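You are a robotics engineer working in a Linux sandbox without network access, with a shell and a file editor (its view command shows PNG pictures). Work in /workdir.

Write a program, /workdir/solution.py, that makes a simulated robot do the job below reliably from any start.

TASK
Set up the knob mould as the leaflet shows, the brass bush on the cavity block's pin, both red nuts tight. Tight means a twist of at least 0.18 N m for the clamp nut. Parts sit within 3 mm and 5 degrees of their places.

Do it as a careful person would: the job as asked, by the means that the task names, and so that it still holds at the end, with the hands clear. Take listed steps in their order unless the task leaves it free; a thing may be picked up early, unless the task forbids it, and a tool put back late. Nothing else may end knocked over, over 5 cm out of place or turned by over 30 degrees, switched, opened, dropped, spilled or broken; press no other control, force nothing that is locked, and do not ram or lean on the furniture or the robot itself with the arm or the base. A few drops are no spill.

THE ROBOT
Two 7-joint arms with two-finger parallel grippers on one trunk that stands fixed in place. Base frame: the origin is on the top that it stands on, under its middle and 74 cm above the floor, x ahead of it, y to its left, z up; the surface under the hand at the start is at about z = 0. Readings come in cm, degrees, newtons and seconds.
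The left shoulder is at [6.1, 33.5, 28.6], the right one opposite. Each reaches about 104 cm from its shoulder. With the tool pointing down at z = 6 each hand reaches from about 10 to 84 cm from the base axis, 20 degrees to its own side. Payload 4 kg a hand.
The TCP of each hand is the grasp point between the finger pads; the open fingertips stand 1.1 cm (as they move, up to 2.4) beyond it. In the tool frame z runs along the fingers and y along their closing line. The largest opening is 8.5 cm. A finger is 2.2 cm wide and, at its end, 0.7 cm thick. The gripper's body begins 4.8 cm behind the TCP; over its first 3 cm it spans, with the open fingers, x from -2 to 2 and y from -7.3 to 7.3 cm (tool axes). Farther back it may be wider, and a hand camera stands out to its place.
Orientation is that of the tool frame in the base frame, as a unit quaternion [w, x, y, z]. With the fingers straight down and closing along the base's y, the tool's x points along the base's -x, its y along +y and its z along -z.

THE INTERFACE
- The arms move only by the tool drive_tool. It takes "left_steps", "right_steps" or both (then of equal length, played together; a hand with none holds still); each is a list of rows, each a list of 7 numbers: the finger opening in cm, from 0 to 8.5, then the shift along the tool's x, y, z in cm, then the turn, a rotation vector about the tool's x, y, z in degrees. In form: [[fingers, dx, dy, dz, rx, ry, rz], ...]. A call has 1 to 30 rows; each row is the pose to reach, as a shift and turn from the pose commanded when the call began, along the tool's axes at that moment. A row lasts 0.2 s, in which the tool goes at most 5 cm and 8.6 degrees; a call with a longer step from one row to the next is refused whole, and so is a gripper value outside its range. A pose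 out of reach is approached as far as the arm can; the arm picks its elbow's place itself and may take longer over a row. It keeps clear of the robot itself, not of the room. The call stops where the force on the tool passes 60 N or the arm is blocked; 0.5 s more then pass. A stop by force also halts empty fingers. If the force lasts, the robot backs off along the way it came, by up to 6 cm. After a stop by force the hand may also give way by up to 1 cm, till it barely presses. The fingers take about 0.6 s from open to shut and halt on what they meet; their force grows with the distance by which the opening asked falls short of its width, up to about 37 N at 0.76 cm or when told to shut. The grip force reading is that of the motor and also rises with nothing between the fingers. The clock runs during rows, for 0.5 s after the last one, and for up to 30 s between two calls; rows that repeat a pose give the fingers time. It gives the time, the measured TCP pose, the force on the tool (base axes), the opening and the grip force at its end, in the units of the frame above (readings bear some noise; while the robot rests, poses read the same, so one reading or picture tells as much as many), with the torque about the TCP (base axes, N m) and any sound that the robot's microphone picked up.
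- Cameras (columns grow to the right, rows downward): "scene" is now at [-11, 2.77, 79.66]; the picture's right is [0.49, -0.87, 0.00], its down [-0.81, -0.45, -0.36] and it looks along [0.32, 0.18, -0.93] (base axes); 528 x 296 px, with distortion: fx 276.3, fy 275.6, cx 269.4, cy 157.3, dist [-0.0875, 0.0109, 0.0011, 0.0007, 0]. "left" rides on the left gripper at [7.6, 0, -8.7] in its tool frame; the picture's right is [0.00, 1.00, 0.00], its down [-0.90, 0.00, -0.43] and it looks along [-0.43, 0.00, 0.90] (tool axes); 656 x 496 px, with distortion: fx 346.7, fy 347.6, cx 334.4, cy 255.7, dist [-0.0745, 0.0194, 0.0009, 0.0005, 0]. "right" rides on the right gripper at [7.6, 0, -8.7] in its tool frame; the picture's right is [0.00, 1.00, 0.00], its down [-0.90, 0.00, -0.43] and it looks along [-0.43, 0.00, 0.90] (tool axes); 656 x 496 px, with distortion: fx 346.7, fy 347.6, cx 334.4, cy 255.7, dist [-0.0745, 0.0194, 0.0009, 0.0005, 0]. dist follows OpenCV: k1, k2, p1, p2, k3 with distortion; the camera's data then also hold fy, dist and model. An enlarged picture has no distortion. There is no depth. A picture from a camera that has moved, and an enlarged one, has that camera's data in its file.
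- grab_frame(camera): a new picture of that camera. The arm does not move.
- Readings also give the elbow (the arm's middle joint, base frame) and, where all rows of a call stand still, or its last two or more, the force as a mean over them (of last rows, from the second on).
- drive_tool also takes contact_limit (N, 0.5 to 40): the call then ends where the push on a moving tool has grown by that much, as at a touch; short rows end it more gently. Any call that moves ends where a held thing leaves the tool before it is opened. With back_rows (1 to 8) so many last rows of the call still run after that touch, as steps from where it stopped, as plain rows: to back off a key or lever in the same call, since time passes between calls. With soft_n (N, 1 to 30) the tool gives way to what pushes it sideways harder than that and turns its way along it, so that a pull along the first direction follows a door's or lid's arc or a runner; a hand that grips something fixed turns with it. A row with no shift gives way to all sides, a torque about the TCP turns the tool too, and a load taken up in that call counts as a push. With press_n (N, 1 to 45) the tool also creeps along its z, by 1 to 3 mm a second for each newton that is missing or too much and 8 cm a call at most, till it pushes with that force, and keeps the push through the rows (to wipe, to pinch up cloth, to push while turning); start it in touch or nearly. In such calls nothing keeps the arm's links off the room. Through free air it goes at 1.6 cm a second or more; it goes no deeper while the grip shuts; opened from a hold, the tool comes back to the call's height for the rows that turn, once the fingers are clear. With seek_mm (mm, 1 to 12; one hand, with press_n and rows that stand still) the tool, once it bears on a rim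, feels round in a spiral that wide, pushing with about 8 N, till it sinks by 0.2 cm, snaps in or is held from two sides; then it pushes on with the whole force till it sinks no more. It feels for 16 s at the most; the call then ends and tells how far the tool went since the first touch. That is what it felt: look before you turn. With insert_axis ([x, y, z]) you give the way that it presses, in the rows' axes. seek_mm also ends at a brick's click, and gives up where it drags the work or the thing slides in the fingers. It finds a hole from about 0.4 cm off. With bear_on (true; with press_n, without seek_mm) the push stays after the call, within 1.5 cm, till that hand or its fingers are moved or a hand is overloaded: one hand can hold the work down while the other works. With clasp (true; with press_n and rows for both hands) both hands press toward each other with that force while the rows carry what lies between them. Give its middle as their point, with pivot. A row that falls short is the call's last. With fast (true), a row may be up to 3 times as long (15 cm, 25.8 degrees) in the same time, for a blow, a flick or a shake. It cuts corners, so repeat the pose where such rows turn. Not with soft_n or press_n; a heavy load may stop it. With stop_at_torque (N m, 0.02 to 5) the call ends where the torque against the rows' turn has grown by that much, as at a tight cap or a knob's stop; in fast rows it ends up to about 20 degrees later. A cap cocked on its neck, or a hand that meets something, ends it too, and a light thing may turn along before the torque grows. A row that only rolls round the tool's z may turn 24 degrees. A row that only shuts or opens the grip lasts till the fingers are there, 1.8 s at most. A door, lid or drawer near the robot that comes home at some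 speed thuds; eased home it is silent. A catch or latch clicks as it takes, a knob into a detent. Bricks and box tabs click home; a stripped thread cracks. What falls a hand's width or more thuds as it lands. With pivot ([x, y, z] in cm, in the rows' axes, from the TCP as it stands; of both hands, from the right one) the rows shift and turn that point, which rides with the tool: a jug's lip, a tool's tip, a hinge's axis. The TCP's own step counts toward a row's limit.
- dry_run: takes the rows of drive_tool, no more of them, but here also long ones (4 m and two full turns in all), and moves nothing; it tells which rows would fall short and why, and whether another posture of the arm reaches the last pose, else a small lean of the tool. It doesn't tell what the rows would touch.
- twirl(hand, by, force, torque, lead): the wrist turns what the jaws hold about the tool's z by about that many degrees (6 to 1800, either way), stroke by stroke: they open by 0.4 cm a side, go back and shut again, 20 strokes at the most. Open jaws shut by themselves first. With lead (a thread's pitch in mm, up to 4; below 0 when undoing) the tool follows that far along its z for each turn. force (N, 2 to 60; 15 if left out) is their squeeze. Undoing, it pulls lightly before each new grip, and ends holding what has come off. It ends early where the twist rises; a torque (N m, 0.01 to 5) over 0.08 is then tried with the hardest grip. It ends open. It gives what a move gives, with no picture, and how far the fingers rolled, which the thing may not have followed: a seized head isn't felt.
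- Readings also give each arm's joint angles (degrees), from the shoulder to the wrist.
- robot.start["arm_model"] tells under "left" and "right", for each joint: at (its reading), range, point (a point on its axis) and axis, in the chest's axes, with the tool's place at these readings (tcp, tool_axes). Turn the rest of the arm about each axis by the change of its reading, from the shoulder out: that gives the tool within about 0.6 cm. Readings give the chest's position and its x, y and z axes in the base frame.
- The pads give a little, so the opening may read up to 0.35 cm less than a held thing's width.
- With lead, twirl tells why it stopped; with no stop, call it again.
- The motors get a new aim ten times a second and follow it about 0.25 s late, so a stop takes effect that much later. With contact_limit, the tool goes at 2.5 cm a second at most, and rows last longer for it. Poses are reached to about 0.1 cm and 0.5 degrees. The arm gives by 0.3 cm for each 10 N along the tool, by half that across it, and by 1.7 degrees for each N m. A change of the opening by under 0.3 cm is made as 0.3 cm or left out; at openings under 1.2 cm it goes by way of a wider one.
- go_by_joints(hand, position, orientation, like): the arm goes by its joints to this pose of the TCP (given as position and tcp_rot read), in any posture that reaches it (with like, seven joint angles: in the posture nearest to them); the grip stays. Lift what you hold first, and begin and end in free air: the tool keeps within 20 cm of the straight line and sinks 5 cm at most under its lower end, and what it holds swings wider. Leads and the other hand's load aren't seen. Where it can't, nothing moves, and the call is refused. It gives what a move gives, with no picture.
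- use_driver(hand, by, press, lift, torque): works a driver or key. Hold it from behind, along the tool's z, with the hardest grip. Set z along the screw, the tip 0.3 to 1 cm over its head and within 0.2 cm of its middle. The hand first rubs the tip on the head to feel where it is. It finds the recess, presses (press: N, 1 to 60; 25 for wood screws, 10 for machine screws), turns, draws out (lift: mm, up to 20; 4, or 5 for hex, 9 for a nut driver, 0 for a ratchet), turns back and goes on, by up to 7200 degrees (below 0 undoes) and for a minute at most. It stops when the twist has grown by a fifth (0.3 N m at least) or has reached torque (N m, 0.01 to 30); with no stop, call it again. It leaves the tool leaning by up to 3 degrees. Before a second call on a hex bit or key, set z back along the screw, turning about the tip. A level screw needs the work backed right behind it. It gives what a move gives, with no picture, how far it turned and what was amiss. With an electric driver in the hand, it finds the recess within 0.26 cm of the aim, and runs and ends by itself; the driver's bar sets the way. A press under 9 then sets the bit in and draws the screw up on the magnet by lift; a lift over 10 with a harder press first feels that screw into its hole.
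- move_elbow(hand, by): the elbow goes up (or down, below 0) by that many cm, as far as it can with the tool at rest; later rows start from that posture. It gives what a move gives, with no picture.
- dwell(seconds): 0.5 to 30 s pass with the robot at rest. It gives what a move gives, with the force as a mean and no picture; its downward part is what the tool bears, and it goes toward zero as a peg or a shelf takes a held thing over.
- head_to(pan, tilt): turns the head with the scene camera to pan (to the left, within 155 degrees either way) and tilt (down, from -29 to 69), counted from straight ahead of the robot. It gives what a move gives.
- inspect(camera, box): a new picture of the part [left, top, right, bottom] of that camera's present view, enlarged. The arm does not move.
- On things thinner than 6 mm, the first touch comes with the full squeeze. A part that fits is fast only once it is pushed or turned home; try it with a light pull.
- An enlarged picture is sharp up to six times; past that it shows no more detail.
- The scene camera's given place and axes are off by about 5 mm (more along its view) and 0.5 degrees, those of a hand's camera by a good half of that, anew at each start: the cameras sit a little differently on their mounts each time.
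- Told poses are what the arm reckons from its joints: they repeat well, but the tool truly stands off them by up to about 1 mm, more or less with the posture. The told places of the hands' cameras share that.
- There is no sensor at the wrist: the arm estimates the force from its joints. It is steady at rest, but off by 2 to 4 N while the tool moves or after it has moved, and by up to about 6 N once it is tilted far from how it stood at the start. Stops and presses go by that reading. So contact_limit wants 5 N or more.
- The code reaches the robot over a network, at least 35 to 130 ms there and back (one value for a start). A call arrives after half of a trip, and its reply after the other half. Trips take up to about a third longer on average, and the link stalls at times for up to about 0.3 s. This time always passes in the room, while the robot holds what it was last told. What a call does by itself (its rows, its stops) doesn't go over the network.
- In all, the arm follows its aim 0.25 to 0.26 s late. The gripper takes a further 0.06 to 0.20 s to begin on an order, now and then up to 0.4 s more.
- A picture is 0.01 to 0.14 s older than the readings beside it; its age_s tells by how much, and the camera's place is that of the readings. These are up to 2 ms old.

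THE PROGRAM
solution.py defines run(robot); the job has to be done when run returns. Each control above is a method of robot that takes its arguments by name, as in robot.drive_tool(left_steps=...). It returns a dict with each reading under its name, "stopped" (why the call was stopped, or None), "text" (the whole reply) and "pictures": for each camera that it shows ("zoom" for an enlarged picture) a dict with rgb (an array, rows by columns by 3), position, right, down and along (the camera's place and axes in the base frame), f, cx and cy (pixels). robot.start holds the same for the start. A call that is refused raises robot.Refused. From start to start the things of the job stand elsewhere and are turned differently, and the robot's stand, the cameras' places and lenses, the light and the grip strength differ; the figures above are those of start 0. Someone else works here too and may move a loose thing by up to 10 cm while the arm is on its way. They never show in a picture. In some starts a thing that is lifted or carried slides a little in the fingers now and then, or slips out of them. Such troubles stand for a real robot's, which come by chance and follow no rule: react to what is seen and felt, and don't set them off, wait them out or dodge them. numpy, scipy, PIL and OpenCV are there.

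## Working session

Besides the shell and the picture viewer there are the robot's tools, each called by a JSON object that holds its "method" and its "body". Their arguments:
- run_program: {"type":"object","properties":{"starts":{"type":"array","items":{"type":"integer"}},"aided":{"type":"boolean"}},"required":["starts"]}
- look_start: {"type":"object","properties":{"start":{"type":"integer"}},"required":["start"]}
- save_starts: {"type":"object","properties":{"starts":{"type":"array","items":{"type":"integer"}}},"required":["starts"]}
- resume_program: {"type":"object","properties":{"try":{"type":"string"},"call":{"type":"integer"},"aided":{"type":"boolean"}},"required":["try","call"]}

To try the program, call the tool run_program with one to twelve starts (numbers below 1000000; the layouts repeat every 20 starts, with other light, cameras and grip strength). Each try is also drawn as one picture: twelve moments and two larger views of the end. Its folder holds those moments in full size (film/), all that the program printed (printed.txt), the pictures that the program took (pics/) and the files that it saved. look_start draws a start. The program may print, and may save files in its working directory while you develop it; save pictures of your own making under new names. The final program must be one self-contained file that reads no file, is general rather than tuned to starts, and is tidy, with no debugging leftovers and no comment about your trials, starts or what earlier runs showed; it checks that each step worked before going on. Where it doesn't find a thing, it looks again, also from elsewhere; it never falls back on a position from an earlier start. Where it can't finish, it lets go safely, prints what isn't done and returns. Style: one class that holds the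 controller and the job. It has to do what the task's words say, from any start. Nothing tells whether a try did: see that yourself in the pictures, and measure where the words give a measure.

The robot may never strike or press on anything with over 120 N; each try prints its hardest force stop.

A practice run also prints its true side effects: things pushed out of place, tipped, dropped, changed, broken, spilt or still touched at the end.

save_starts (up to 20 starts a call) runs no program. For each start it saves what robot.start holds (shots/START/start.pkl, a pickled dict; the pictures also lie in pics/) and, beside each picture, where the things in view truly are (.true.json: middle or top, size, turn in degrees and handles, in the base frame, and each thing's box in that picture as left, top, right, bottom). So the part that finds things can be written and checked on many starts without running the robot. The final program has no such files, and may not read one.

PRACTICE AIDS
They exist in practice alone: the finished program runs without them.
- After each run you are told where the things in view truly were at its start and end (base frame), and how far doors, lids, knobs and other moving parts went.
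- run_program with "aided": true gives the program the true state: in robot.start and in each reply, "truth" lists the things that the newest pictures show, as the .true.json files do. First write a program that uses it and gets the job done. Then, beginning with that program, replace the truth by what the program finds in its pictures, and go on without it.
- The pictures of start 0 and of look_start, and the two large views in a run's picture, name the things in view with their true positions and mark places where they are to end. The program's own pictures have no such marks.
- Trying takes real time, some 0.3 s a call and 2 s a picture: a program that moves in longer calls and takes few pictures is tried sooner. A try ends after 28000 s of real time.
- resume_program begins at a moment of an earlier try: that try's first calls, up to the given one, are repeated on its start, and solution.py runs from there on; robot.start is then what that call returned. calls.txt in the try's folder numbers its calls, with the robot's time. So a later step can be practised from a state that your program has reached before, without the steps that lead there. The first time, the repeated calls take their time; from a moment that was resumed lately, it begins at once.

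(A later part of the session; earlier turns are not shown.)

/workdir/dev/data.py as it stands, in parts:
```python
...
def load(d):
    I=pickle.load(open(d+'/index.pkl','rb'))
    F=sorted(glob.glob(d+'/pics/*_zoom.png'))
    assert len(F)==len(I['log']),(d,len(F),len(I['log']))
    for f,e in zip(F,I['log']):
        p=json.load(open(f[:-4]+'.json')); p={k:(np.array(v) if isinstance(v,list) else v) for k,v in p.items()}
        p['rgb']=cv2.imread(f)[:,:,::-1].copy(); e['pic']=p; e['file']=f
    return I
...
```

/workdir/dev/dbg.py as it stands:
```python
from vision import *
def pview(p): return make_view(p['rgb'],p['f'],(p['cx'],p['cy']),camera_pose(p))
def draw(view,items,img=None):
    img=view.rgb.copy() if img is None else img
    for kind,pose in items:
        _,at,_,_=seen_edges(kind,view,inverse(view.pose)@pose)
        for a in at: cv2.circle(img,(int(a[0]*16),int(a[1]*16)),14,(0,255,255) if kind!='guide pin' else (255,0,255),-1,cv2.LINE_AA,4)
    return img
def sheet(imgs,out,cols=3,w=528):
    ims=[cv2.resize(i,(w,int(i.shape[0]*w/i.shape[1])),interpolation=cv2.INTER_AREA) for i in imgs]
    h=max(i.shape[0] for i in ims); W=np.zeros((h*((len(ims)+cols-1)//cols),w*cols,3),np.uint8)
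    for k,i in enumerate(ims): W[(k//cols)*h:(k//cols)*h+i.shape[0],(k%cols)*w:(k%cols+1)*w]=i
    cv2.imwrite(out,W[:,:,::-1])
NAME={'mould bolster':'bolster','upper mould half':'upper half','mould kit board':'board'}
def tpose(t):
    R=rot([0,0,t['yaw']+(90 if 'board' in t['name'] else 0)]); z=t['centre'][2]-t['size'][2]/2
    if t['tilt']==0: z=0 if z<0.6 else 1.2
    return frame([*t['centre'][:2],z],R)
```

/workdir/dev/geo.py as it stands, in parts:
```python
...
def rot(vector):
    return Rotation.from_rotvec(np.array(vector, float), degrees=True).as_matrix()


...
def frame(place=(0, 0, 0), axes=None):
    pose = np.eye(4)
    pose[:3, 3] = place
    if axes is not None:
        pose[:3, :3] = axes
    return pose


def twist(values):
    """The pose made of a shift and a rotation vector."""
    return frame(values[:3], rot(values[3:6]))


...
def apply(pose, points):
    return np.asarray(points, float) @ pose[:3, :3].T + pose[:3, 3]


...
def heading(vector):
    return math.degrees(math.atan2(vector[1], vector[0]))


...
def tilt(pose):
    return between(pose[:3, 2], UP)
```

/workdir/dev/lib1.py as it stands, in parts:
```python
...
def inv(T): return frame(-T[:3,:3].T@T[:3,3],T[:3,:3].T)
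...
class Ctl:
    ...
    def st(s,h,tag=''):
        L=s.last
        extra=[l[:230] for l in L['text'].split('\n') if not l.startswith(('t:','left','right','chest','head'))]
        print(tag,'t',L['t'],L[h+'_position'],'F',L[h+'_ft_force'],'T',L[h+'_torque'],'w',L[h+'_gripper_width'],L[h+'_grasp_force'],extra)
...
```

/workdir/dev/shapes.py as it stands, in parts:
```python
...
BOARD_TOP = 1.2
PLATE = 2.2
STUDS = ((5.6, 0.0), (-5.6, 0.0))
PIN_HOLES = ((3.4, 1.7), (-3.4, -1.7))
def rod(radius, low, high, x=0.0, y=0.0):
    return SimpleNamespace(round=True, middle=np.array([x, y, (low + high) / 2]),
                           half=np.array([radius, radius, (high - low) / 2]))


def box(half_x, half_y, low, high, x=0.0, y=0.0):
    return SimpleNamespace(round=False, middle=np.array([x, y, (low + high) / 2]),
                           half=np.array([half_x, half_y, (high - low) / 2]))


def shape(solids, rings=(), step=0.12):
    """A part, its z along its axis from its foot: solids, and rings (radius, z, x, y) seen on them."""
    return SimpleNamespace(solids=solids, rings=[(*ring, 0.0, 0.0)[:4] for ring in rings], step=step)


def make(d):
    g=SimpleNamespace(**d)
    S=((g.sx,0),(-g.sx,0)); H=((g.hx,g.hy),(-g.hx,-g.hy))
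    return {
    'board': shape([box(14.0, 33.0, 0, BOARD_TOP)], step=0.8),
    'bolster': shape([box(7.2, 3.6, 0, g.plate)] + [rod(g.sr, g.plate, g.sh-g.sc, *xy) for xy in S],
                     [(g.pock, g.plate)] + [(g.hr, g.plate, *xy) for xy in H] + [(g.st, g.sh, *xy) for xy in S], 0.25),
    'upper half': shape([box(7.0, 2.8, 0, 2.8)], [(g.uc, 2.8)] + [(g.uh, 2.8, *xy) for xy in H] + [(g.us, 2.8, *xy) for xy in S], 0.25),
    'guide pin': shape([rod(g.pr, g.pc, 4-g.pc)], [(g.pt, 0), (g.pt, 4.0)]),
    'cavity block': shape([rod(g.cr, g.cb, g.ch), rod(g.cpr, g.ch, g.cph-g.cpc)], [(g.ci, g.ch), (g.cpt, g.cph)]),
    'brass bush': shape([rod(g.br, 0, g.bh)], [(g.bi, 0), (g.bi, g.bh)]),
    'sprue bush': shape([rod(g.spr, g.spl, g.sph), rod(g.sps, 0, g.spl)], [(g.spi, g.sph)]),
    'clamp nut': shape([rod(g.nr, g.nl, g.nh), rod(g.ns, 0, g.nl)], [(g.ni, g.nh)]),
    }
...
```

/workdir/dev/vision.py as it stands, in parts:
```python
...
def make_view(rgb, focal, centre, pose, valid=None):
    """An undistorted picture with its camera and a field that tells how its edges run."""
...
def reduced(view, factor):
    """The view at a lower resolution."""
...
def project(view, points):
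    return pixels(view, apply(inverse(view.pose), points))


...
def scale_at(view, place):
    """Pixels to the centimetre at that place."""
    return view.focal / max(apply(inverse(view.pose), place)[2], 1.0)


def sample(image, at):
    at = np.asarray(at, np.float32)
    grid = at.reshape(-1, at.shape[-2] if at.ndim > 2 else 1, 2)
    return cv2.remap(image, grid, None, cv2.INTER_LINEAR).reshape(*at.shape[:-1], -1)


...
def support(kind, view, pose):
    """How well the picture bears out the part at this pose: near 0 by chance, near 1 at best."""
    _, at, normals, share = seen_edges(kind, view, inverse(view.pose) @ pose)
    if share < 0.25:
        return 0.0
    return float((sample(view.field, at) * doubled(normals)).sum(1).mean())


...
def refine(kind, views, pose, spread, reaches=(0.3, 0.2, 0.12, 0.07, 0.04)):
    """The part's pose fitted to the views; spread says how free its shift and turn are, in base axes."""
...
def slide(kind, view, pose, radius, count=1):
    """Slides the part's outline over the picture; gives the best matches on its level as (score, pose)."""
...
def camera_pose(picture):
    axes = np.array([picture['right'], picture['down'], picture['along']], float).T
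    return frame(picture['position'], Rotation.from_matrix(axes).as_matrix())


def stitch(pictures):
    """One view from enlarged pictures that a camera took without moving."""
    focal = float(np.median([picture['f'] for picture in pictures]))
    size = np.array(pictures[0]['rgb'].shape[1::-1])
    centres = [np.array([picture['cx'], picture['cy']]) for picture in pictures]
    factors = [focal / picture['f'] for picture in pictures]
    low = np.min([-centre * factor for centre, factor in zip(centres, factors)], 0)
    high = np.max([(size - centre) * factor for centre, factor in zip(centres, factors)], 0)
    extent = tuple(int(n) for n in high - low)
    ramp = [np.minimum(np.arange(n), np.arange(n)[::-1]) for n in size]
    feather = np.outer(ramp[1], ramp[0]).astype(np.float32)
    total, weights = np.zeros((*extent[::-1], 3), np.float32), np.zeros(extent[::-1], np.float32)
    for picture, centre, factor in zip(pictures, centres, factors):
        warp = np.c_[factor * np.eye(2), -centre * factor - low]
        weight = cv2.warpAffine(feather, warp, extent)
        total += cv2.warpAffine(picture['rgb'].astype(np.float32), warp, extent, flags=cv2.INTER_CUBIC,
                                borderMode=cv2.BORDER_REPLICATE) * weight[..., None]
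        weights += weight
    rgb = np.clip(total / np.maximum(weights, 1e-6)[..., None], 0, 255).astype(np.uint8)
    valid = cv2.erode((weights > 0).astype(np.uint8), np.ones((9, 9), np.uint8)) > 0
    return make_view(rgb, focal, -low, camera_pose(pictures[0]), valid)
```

```bash
cd /workdir/dev
python3 - <<'EOF'
s=open('shapes.py').read()
s=s[:s.index('def make(d)')]+'''STUD_RODS = [rod(0.385, PLATE, 6.6, *xy) for xy in STUDS]
STUD_ENDS = [(0.27, 6.8, *xy) for xy in STUDS]
UPPER_HOLES = [(1.125, 0.0, 0.0)] + [(0.64, *xy) for xy in PIN_HOLES] + [(0.567, *xy) for xy in STUDS]
SHAPES = {
    'board': shape([box(14.0, 33.0, 0, BOARD_TOP)], step=0.5),
    'bolster': shape([box(7.2, 3.6, 0.2, PLATE)] + STUD_RODS,
                     [(2.14, PLATE)] + [(0.633, PLATE, *xy) for xy in PIN_HOLES] + STUD_ENDS, 0.25),
    'upper half': shape([box(7.0, 2.8, 0, 2.8)], [(radius, 2.8, x, y) for radius, x, y in UPPER_HOLES], 0.25),
    'closed mould': shape([box(7.2, 3.6, 0.2, PLATE), box(7.0, 2.8, PLATE, 5.0)] + STUD_RODS,
                          [(radius, 5.0, x, y) for radius, x, y in UPPER_HOLES] + STUD_ENDS, 0.25),
    'guide pin': shape([rod(0.5, 0.125, 3.875)], [(0.38, 0.0), (0.38, 4.0)]),
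    'cavity block': shape([rod(2.0, 0.1, 2.2), rod(0.5, 2.2, 2.94)], [(1.396, 2.2), (0.4, 3.05)]),
    'brass bush': shape([rod(0.8, 0, 1.5)], [(0.605, 0.0), (0.605, 1.5)]),
    'sprue bush': shape([rod(1.5, 0.79, 1.9), rod(0.98, 0, 0.79)], [(0.597, 1.9)]),
    'clamp nut': shape([rod(1.408, 0.38, 1.4), rod(0.8, 0, 0.38)], [(0.43, 1.4), (0.43, 0.0)]),
}
'''
open('shapes.py','w').write(s)
s=open('vision.py').read()
s=s[:s.index('def stitch(')]+'''def plan_view(pictures, area, density):
    """One view straight down, from pictures that a camera took without moving.

    It covers area (x from, x to, y from, y to) with density pixels to the centimetre."""
    eye = np.array(pictures[0]['position'], float)
    pose = frame(eye, np.array([[0.0, -1, 0], [-1, 0, 0], [0, 0, -1]]))
    focal = density * eye[2]
    centre = density * np.array([area[3] - eye[1], area[1] - eye[0]])
    extent = int(density * (area[3] - area[2])), int(density * (area[1] - area[0]))
    rays = pose[:3, :3] @ np.linalg.inv([[focal, 0, centre[0]], [0, focal, centre[1]], [0, 0, 1]])
    total, weights = np.zeros((*extent[::-1], 3), np.float32), np.zeros(extent[::-1], np.float32)
    for picture in pictures:
        lens = np.array([[picture['f'], 0, picture['cx']], [0, picture['f'], picture['cy']], [0, 0, 1]])
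        warp = lens @ camera_pose(picture)[:3, :3].T @ rays
        ramps = [np.minimum(np.arange(n), np.arange(n)[::-1]) for n in picture['rgb'].shape[:2]]
        flags = cv2.INTER_LINEAR | cv2.WARP_INVERSE_MAP
        weight = cv2.warpPerspective(np.outer(*ramps).astype(np.float32), warp, extent, flags=flags)
        total += cv2.warpPerspective(picture['rgb'].astype(np.float32), warp, extent, flags=flags) * weight[..., None]
        weights += weight
    rgb = np.clip(total / np.maximum(weights, 1e-6)[..., None], 0, 255).astype(np.uint8)
    return make_view(rgb, focal, centre, pose, cv2.erode((weights > 0).astype(np.uint8), np.ones((9, 9))) > 0)


'''
open('vision.py','w').write(s)
EOF
cat > t1.py <<'EOF'
from dbg import *; from data import *
import time
acc=[];st={}
C=pickle.load(open('cal0.pkl','rb'))
for i,d in enumerate(DIRS):
    I=load(d); t0=time.time()
    v=plan_view([e['pic'] for e in I['log'] if e['tag']=='tile'],(0,56,-52,52),14)
    s=reduced(v,3/14)
    sc,P=max((slide('board',s,frame([30,0,0],rot([0,0,a])),25)[0] for a in range(-12,13,2)),key=lambda c:c[0])
    P=refine('board',[reduced(v,.5)],P,[2,2,1,.5,.5,3],(1.5,1,.6,.4,.3)); P=refine('board',[v],P,[2,2,1,.5,.5,3],(.3,.2,.15))
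    t=[t for t in I['truth'] if 'board' in t['name']][0]
    print(i,round(sc,2),round(support('board',v,P),2),(P[:3,3]-[*t['centre'][:2],0]).round(2),round(heading(P[:3,0])-t['yaw']-90,1),round(tilt(P),1),round(time.time()-t0,1))
    g=np.stack(np.meshgrid(np.arange(16,-16,-.05),np.arange(35,-35,-.05),indexing='ij'),-1); g=np.dstack([g,np.full(g.shape[:2],2.4)])
    acc.append(cv2.remap(v.rgb,project(v,apply(P,g)).astype(np.float32),None,cv2.INTER_LINEAR))
    def stat(name,v,pts):
        c=sample(v.colour,project(v,pts)); 
        st.setdefault(name,[]).append(np.median(np.c_[c[:,0],np.degrees(np.arctan2(c[:,2],c[:,1])),np.hypot(c[:,1],c[:,2]),np.hypot(c[:,1],c[:,2])/(c[:,0]+16)],0))
    stat('wood',v,apply(P,np.random.uniform(-1,1,(300,3))*[13,32,0]+[0,0,1.2]))
    a=np.linspace(0,6.28,30)
    for e in I['log']:
        if e['tag'] in('cavity block','brass bush','sprue bush','clamp nut'):
            t=min([t for t in I['truth'] if t['name']==e['tag']],key=lambda t:np.linalg.norm(t['centre'][:2]-e['tool'][:2,3]))
            if t['tilt']: continue
            k=t['name']; r,z={'cavity block':(1.7,2.2),'brass bush':(.7,1.5),'sprue bush':(1.1,1.9),'clamp nut':(.9,1.4)}[k]
            hv=pview(e['pic']); hv.pose=hv.pose@twist(C[i,e['cam']][0][:6])
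            for nm,w in(('hand',hv),('scene',v)):
                Q=slide(k,reduced(w,14/scale_at(w,t['centre'])),tpose(t),2)[0][1]
                stat(k+' '+nm,w,apply(Q,np.c_[r*np.cos(a),r*np.sin(a),0*a+z]))
for k in sorted(st): print(k,np.min(st[k],0).round(2),np.median(st[k],0).round(2),np.max(st[k],0).round(2))
cv2.imwrite('../m0.png',np.median(acc,0).astype(np.uint8)[:,:,::-1])
EOF
python3 t1.py
```

```text
0 0.9 0.93 [-0.53 -0.69 -0.39] 0.1 0.3 0.5
1 0.79 0.79 [-0.66 -0.96  0.19] -0.5 0.4 0.4
2 0.83 0.84 [-0.34 -0.34  0.15] -0.3 0.4 0.4
3 0.91 0.9 [-0.17  0.72 -0.31] 0.5 0.4 0.3
4 0.84 0.84 [0.21 0.6  0.01] -0.2 0.5 0.3
5 0.88 0.86 [ 0.4  -0.53 -0.2 ] 0.3 0.5 0.3
6 0.94 0.95 [ 0.13  0.07 -0.44] -0.1 0.1 0.3
7 0.89 0.87 [-0.08 -0.48 -0.35] -0.1 0.6 0.3
8 0.88 0.85 [-0.68  0.19 -0.38] 0.1 0.6 0.3
9 0.84 0.9 [0.31 0.28 0.41] 0.2 0.1 0.3
10 0.84 0.85 [0.69 1.04 0.4 ] 0.2 0.6 0.3
11 0.86 0.88 [-0.36 -0.2   0.09] 0.5 0.3 0.3
12 0.83 0.85 [-0.88 -0.2   0.61] -0.1 0.5 0.3
13 0.78 0.85 [-0.27  0.16  0.56] -0.1 0.3 0.3
14 0.79 0.82 [-0.55 -0.43 -0.51] -0.5 0.4 0.3
15 0.95 0.94 [-0.1  -1.03 -0.12] -0.1 0.7 0.3
16 0.85 0.88 [ 0.01 -0.2  -0.42] 0.2 0.4 0.3
17 0.89 0.9 [-1.06  0.58  0.79] -0.1 0.5 0.3
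18 0.78 0.77 [-0.03 -1.37 -0.67] 0.2 0.9 0.3
19 0.84 0.87 [ 0.17  0.4  -0.22] -0.0 0.1 0.3
brass bush hand [31.42 82.13 31.8   0.58] [38.7  85.65 37.41  0.69] [74.74 90.48 53.84  0.72]
brass bush scene [35.08 80.14 27.07  0.58] [42.25 86.07 37.16  0.62] [57.04 88.63 45.19  0.68]
cavity block hand [20.24 54.55 25.15  0.52] [25.49 58.37 29.46  0.68] [61.24 64.57 39.88  0.78]
cavity block scene [21.17 55.71 27.59  0.5 ] [31.1  58.13 32.88  0.68] [50.89 65.59 36.17  0.78]
clamp nut hand [30.93 19.53 32.46  0.51] [40.38 30.59 47.27  0.9 ] [51.96 34.32 59.72  1.06]
clamp nut scene [30.24 26.65 30.29  0.5 ] [41.77 31.13 49.17  0.88] [52.94 34.5  59.15  1.01]
sprue bush hand [ 16.05 -78.85  23.92   0.57] [ 21.88 -75.45  30.17   0.76] [ 43.28 -71.58  40.72   0.91]
sprue bush scene [ 14.14 -79.    23.15   0.61] [ 20.89 -75.54  26.47   0.74] [ 29.79 -72.6   33.61   0.83]
wood [52.98 77.43 14.49  0.2 ] [62.96 86.02 18.81  0.23] [74.29 93.7  23.71  0.3 ]
```

View /workdir/m0.png

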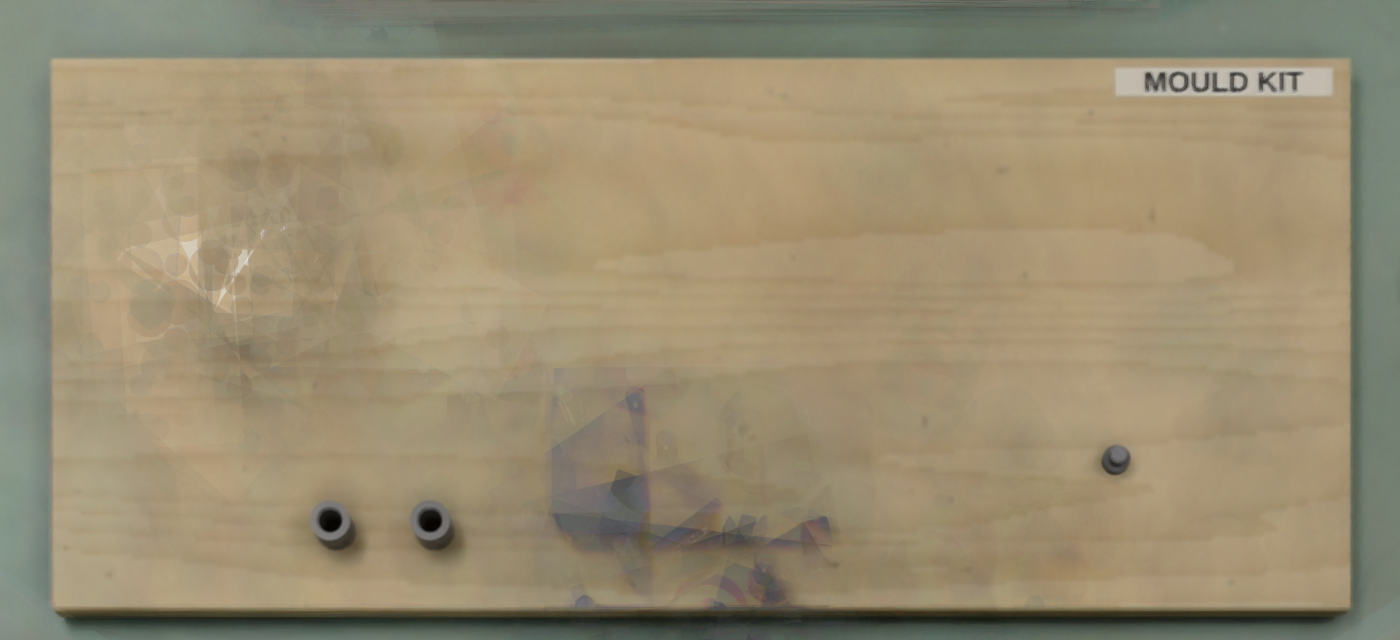

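```bash
cd /workdir; ls; ls dev; cat dev/geo.py
```

```text
dev
m0.png
m1.png
pics
runs
shots
solution.py
start0
cal0.pkl
cal0.py
cal0.txt
data.py
dbg.py
dims.pkl
dims.py
geo.py
lib0.py
lib1.py
mont.py
shapes.py
t1.py
vision.py
"""Sets up the knob mould as its leaflet shows. Lengths are in cm, angles in degrees."""
import itertools
import math
from types import SimpleNamespace

import cv2
import numpy as np
from scipy.spatial.transform import Rotation

UP = np.array([0.0, 0.0, 1.0])


# ---------------------------------------------------------------- geometry

def rot(vector):
    return Rotation.from_rotvec(np.array(vector, float), degrees=True).as_matrix()


def rotvec(matrix):
    return Rotation.from_matrix(matrix).as_rotvec(degrees=True)


def frame(place=(0, 0, 0), axes=None):
    pose = np.eye(4)
    pose[:3, 3] = place
    if axes is not None:
        pose[:3, :3] = axes
    return pose


def twist(values):
    """The pose made of a shift and a rotation vector."""
    return frame(values[:3], rot(values[3:6]))


def inverse(pose):
    return frame(-pose[:3, :3].T @ pose[:3, 3], pose[:3, :3].T)


def apply(pose, points):
    return np.asarray(points, float) @ pose[:3, :3].T + pose[:3, 3]


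def shifted(pose, by):
    return frame(pose[:3, 3] + by, pose[:3, :3])


def apart(a, b):
    return float(np.linalg.norm(a[:3, 3] - b[:3, 3]))


def wrap(angle):
    return (angle + 180) % 360 - 180


def heading(vector):
    return math.degrees(math.atan2(vector[1], vector[0]))


def swing(a, b):
    """The rotation vector that takes direction a to direction b by the shortest way."""
    axis = np.cross(a, b)
    size = np.linalg.norm(axis)
    angle = math.degrees(math.atan2(size, np.dot(a, b)))
    return axis / size * angle if size > 1e-9 else np.array([angle, 0.0, 0.0])


def between(a, b):
    return float(np.linalg.norm(swing(a, b)))


def tilt(pose):
    return between(pose[:3, 2], UP)
```

```bash
cd /workdir; cat dev/shapes.py; cat dev/vision.py
```

```text
from geo import *
# ---------------------------------------------------------------- the kit

BOARD_TOP = 1.2
PLATE = 2.2
STUDS = ((5.6, 0.0), (-5.6, 0.0))
PIN_HOLES = ((3.4, 1.7), (-3.4, -1.7))


def rod(radius, low, high, x=0.0, y=0.0):
    return SimpleNamespace(round=True, middle=np.array([x, y, (low + high) / 2]),
                           half=np.array([radius, radius, (high - low) / 2]))


def box(half_x, half_y, low, high, x=0.0, y=0.0):
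    return SimpleNamespace(round=False, middle=np.array([x, y, (low + high) / 2]),
                           half=np.array([half_x, half_y, (high - low) / 2]))


def shape(solids, rings=(), step=0.12):
    """A part, its z along its axis from its foot: solids, and rings (radius, z, x, y) seen on them."""
    return SimpleNamespace(solids=solids, rings=[(*ring, 0.0, 0.0)[:4] for ring in rings], step=step)


STUD_RODS = [rod(0.385, PLATE, 6.6, *xy) for xy in STUDS]
STUD_ENDS = [(0.27, 6.8, *xy) for xy in STUDS]
UPPER_HOLES = [(1.125, 0.0, 0.0)] + [(0.64, *xy) for xy in PIN_HOLES] + [(0.567, *xy) for xy in STUDS]
SHAPES = {
    'board': shape([box(14.0, 33.0, 0, BOARD_TOP)], step=0.5),
    'bolster': shape([box(7.2, 3.6, 0.2, PLATE)] + STUD_RODS,
                     [(2.14, PLATE)] + [(0.633, PLATE, *xy) for xy in PIN_HOLES] + STUD_ENDS, 0.25),
    'upper half': shape([box(7.0, 2.8, 0, 2.8)], [(radius, 2.8, x, y) for radius, x, y in UPPER_HOLES], 0.25),
    'closed mould': shape([box(7.2, 3.6, 0.2, PLATE), box(7.0, 2.8, PLATE, 5.0)] + STUD_RODS,
                          [(radius, 5.0, x, y) for radius, x, y in UPPER_HOLES] + STUD_ENDS, 0.25),
    'guide pin': shape([rod(0.5, 0.125, 3.875)], [(0.38, 0.0), (0.38, 4.0)]),
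    'cavity block': shape([rod(2.0, 0.1, 2.2), rod(0.5, 2.2, 2.94)], [(1.396, 2.2), (0.4, 3.05)]),
    'brass bush': shape([rod(0.8, 0, 1.5)], [(0.605, 0.0), (0.605, 1.5)]),
    'sprue bush': shape([rod(1.5, 0.79, 1.9), rod(0.98, 0, 0.79)], [(0.597, 1.9)]),
    'clamp nut': shape([rod(1.408, 0.38, 1.4), rod(0.8, 0, 0.38)], [(0.43, 1.4), (0.43, 0.0)]),
}
from shapes import *
# ---------------------------------------------------------------- fitting shapes to pictures

def outline(kind, eye):
    """Points on the part's edges and on its contour as seen from eye, with their tangents."""
    part = SHAPES[kind]
    points, tangents = [], []

    def line(a, b):
        count = max(1, round(np.linalg.norm(b - a) / part.step))
        points.append(a + np.outer((np.arange(count) + 0.5) / count, b - a))
        tangents.append(np.tile((b - a) / np.linalg.norm(b - a), (count, 1)))

    def ring(radius, z, x, y):
        angle = np.linspace(0, 2 * np.pi, max(16, round(2 * np.pi * radius / part.step)), endpoint=False)
        cos, sin = np.cos(angle), np.sin(angle)
        points.append(np.c_[x + radius * cos, y + radius * sin, np.full_like(cos, z)])
        tangents.append(np.c_[-sin, cos, 0 * cos])

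    for solid in part.solids:
        middle, half = solid.middle, solid.half
        if solid.round:
            out = (eye - middle)[:2]
            spread = math.acos(min(1.0, half[0] / max(np.linalg.norm(out), 1e-6)))
            for side in (-1, 1):
                ring(half[0], middle[2] + side * half[2], *middle[:2])
                angle = math.atan2(out[1], out[0]) + side * spread
                edge = middle + half[0] * np.array([math.cos(angle), math.sin(angle), 0])
                if np.linalg.norm(out) > half[0] + 0.1 * abs(eye[2] - middle[2]):
                    line(edge - half[2] * UP, edge + half[2] * UP)
        else:
            for axis, a, b in itertools.product(range(3), (-1, 1), (-1, 1)):
                line(middle + half * np.roll([-1, a, b], axis), middle + half * np.roll([1, a, b], axis))
    for values in part.rings:
        ring(*values)
    return np.vstack(points), np.vstack(tangents)


def hidden(points, eye, solids, margin):
    """Which of the points lie behind the solids, these grown by margin."""
    result = np.zeros(len(points), bool)
    way = points - eye
    way = np.where(np.abs(way) < 1e-9, 1e-9, way)
    for solid in solids:
        start, half = eye - solid.middle, solid.half + margin
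        a, b = (-half - start) / way, (half - start) / way
        enter, leave = np.minimum(a, b).max(1), np.maximum(a, b).min(1)
        if solid.round:
            square = (way[:, :2] ** 2).sum(1)
            closest = -(way[:, :2] @ start[:2]) / square
            root = closest ** 2 - (start[:2] @ start[:2] - half[0] ** 2) / square
            span = np.where(root > 0, np.sqrt(np.abs(root)), -1.0)
            enter, leave = np.maximum(enter, closest - span), np.minimum(leave, closest + span)
        result |= (enter < leave) & (enter < 1) & (leave > 0)
    return result


def make_view(rgb, focal, centre, pose, valid=None):
    """An undistorted picture with its camera and a field that tells how its edges run."""
    colour = cv2.cvtColor(rgb.astype(np.float32) / 255, cv2.COLOR_RGB2Lab)
    smooth = cv2.GaussianBlur(colour * np.float32([1, 1.3, 1.3]), (0, 0), 0.9)
    gx, gy = cv2.Sobel(smooth, cv2.CV_32F, 1, 0, scale=1 / 8), cv2.Sobel(smooth, cv2.CV_32F, 0, 1, scale=1 / 8)
    energy = (gx * gx + gy * gy).sum(2)
    valid = np.ones(energy.shape, bool) if valid is None else valid
    edges = np.dstack([(gx * gx - gy * gy).sum(2), (2 * gx * gy).sum(2)]) * valid[..., None]
    floor = 4 * float(np.median(energy[valid])) + 0.05
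    return SimpleNamespace(rgb=rgb, colour=colour, focal=focal, centre=np.array(centre, float), pose=pose, valid=valid,
                           edges=edges, floor=floor, field=edges / (energy + floor)[..., None], screens=[])


def reduced(view, factor):
    """The view at a lower resolution."""
    if factor > 0.9:
        return view
    rgb = cv2.resize(view.rgb, None, fx=factor, fy=factor, interpolation=cv2.INTER_AREA)
    valid = cv2.resize(view.valid.astype(np.float32), None, fx=factor, fy=factor, interpolation=cv2.INTER_AREA) > 0.99
    small = make_view(rgb, view.focal * factor, (view.centre + 0.5) * factor - 0.5, view.pose, valid)
    small.screens = view.screens
    return small


def pixels(view, local):
    return view.centre + view.focal * local[..., :2] / np.maximum(local[..., 2:], 0.1)


def project(view, points):
    return pixels(view, apply(inverse(view.pose), points))


def on_level(view, pixel, height):
    """Where the rays through these pixels meet the level plane at that height."""
    flat = (np.asarray(pixel, float) - view.centre) / view.focal
    ray = np.concatenate([flat, np.ones_like(flat[..., :1])], -1) @ view.pose[:3, :3].T
    return view.pose[:3, 3] + ray * (height - view.pose[2, 3]) / ray[..., 2:]


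def scale_at(view, place):
    """Pixels to the centimetre at that place."""
    return view.focal / max(apply(inverse(view.pose), place)[2], 1.0)


def sample(image, at):
    at = np.asarray(at, np.float32)
    grid = at.reshape(-1, at.shape[-2] if at.ndim > 2 else 1, 2)
    return cv2.remap(image, grid, None, cv2.INTER_LINEAR).reshape(*at.shape[:-1], -1)


def seen_edges(kind, view, local, clip=True):
    """The edge points that the view should show of a part at this pose in the camera's frame.

    Gives the points, their pixels, their normals in the picture and their share of all facing edges."""
    eye = inverse(local)[:3, 3]
    points, tangents = outline(kind, eye)
    keep = ~hidden(points, eye, SHAPES[kind].solids, -0.012)
    facing = max(keep.sum(), 1)
    at = pixels(view, apply(local, points))
    if clip:
        keep &= ((at > 2) & (at < np.array(view.valid.shape[::-1]) - 3)).all(1)
        keep[keep] = view.valid[at[keep, 1].astype(int), at[keep, 0].astype(int)]
        for pose, solids in view.screens:
            into = inverse(pose) @ view.pose
            keep &= ~hidden(apply(into @ local, points), into[:3, 3], solids, 0.02)
    along = pixels(view, apply(local, points + 0.01 * tangents)) - at
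    normals = along[:, ::-1] * [-1, 1] / (np.linalg.norm(along, axis=1, keepdims=True) + 1e-12)
    return points[keep], at[keep], normals[keep], keep.sum() / facing


def doubled(normals):
    return np.c_[normals[:, 0] ** 2 - normals[:, 1] ** 2, 2 * normals[:, 0] * normals[:, 1]]


def support(kind, view, pose):
    """How well the picture bears out the part at this pose: near 0 by chance, near 1 at best."""
    _, at, normals, share = seen_edges(kind, view, inverse(view.pose) @ pose)
    if share < 0.25:
        return 0.0
    return float((sample(view.field, at) * doubled(normals)).sum(1).mean())


def nearest_edges(view, at, normals, reach):
    """Searches along each normal for an edge; gives the edges' pixels and how clear each is."""
    steps = np.arange(-math.ceil(reach) - 1, math.ceil(reach) + 2)
    profile = sample(view.edges, at[:, None] + steps[:, None] * normals[:, None])
    power = np.maximum((profile * doubled(normals)[:, None]).sum(2), 0)
    height = np.sqrt(power)
    peak = (height[:, 1:-1] > height[:, :-2]) & (height[:, 1:-1] >= height[:, 2:])
    clear = peak * (power / (power + 2 * view.floor))[:, 1:-1]
    best = (clear * np.exp(-(steps[1:-1] / reach) ** 2)).argmax(1)
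    rows = np.arange(len(at))
    before, top, after = (height[rows, best + k] for k in range(3))
    offset = steps[best + 1] + np.clip(0.5 * (before - after) / np.minimum(before - 2 * top + after, -1e-9), -1, 1)
    return at + offset[:, None] * normals, clear[rows, best]


def adjust(kind, views, locals_of, spread, reaches):
    """Fits parameters, zero at first and held to their spread, so that the part's edges meet the pictures'.

    locals_of(parameters) gives the part's pose in each view's camera frame; reaches are the search widths."""
    spread = np.array(spread, float)
    values = np.zeros(len(spread))
    for reach in reaches:
        pairs = []
        for view, local in zip(views, locals_of(values)):
            points, at, normals, _ = seen_edges(kind, view, local)
            width = max(reach * view.focal / max(local[2, 3], 1.0), 2.0)
            targets, clear = nearest_edges(view, at, normals, width) if len(at) else (at, np.zeros(0))
            pairs.append((view, points, normals, targets, clear, max(width / 4, 0.6)))

        def misses(trial):
            return np.concatenate([((pixels(view, apply(local, points)) - targets) * normals).sum(1) / slack
                                   for (view, points, normals, targets, _, slack), local in zip(pairs, locals_of(trial))])

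        clear = np.concatenate([pair[4] for pair in pairs])
        miss = misses(values)
        slopes = np.stack([(misses(values + 1e-3 * unit) - miss) / 1e-3 for unit in np.diag(spread)], 1)
        step = np.zeros(len(spread))
        for _ in range(6):
            weight = 0.3 * clear / (1 + (miss + slopes @ step) ** 2)
            step = -np.linalg.solve(slopes.T @ (slopes * weight[:, None]) + np.eye(len(spread)),
                                    slopes.T @ (miss * weight) + values / spread)
        values = values + step * spread
    return values


def refine(kind, views, pose, spread, reaches=(0.3, 0.2, 0.12, 0.07, 0.04)):
    """The part's pose fitted to the views; spread says how free its shift and turn are, in base axes."""
    def moved(values):
        return frame(pose[:3, 3] + values[:3], rot(values[3:]) @ pose[:3, :3])

    cameras = [inverse(view.pose) for view in views]
    return moved(adjust(kind, views, lambda values: [camera @ moved(values) for camera in cameras], spread, reaches))


def slide(kind, view, pose, radius, count=1):
    """Slides the part's outline over the picture; gives the best matches on its level as (score, pose)."""
    _, at, normals, _ = seen_edges(kind, view, inverse(view.pose) @ pose, clip=False)
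    middle = at.mean(0)
    if np.abs(at - middle).max() > 2 * max(view.valid.shape):
        return []
    corner = np.floor(at.min(0)).astype(int)
    cells = np.round(at - corner).astype(int)
    stencil = np.zeros((*(cells.max(0) + 1)[::-1], 2), np.float32)
    np.add.at(stencil, (cells[:, 1], cells[:, 0]), doubled(normals) / len(at))
    room = math.ceil(radius * scale_at(view, pose[:3, 3]))
    patch = cv2.warpAffine(view.field, np.float32([[1, 0, room - corner[0]], [0, 1, room - corner[1]]]),
                           (stencil.shape[1] + 2 * room, stencil.shape[0] + 2 * room), flags=cv2.INTER_NEAREST)
    scores = cv2.matchTemplate(patch, stencil, cv2.TM_CCORR)
    level = apply(pose, SHAPES[kind].solids[0].middle)[2]
    found = []
    for _ in range(count):
        _, score, _, spot = cv2.minMaxLoc(scores)
        shift = on_level(view, middle + np.array(spot) - room, level) - on_level(view, middle, level)
        found.append((score, shifted(pose, shift)))
        cv2.circle(scores, spot, math.ceil(0.8 * scale_at(view, pose[:3, 3])), -1.0, -1)
    return found


def camera_pose(picture):
    axes = np.array([picture['right'], picture['down'], picture['along']], float).T
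    return frame(picture['position'], Rotation.from_matrix(axes).as_matrix())


def plan_view(pictures, area, density):
    """One view straight down, from pictures that a camera took without moving.

    It covers area (x from, x to, y from, y to) with density pixels to the centimetre."""
    eye = np.array(pictures[0]['position'], float)
    pose = frame(eye, np.array([[0.0, -1, 0], [-1, 0, 0], [0, 0, -1]]))
    focal = density * eye[2]
    centre = density * np.array([area[3] - eye[1], area[1] - eye[0]])
    extent = int(density * (area[3] - area[2])), int(density * (area[1] - area[0]))
    rays = pose[:3, :3] @ np.linalg.inv([[focal, 0, centre[0]], [0, focal, centre[1]], [0, 0, 1]])
    total, weights = np.zeros((*extent[::-1], 3), np.float32), np.zeros(extent[::-1], np.float32)
    for picture in pictures:
        lens = np.array([[picture['f'], 0, picture['cx']], [0, picture['f'], picture['cy']], [0, 0, 1]])
        warp = lens @ camera_pose(picture)[:3, :3].T @ rays
        ramps = [np.minimum(np.arange(n), np.arange(n)[::-1]) for n in picture['rgb'].shape[:2]]
        flags = cv2.INTER_LINEAR | cv2.WARP_INVERSE_MAP
        weight = cv2.warpPerspective(np.outer(*ramps).astype(np.float32), warp, extent, flags=flags)
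        total += cv2.warpPerspective(picture['rgb'].astype(np.float32), warp, extent, flags=flags) * weight[..., None]
        weights += weight
    rgb = np.clip(total / np.maximum(weights, 1e-6)[..., None], 0, 255).astype(np.uint8)
    return make_view(rgb, focal, centre, pose, cv2.erode((weights > 0).astype(np.uint8), np.ones((9, 9))) > 0)
```

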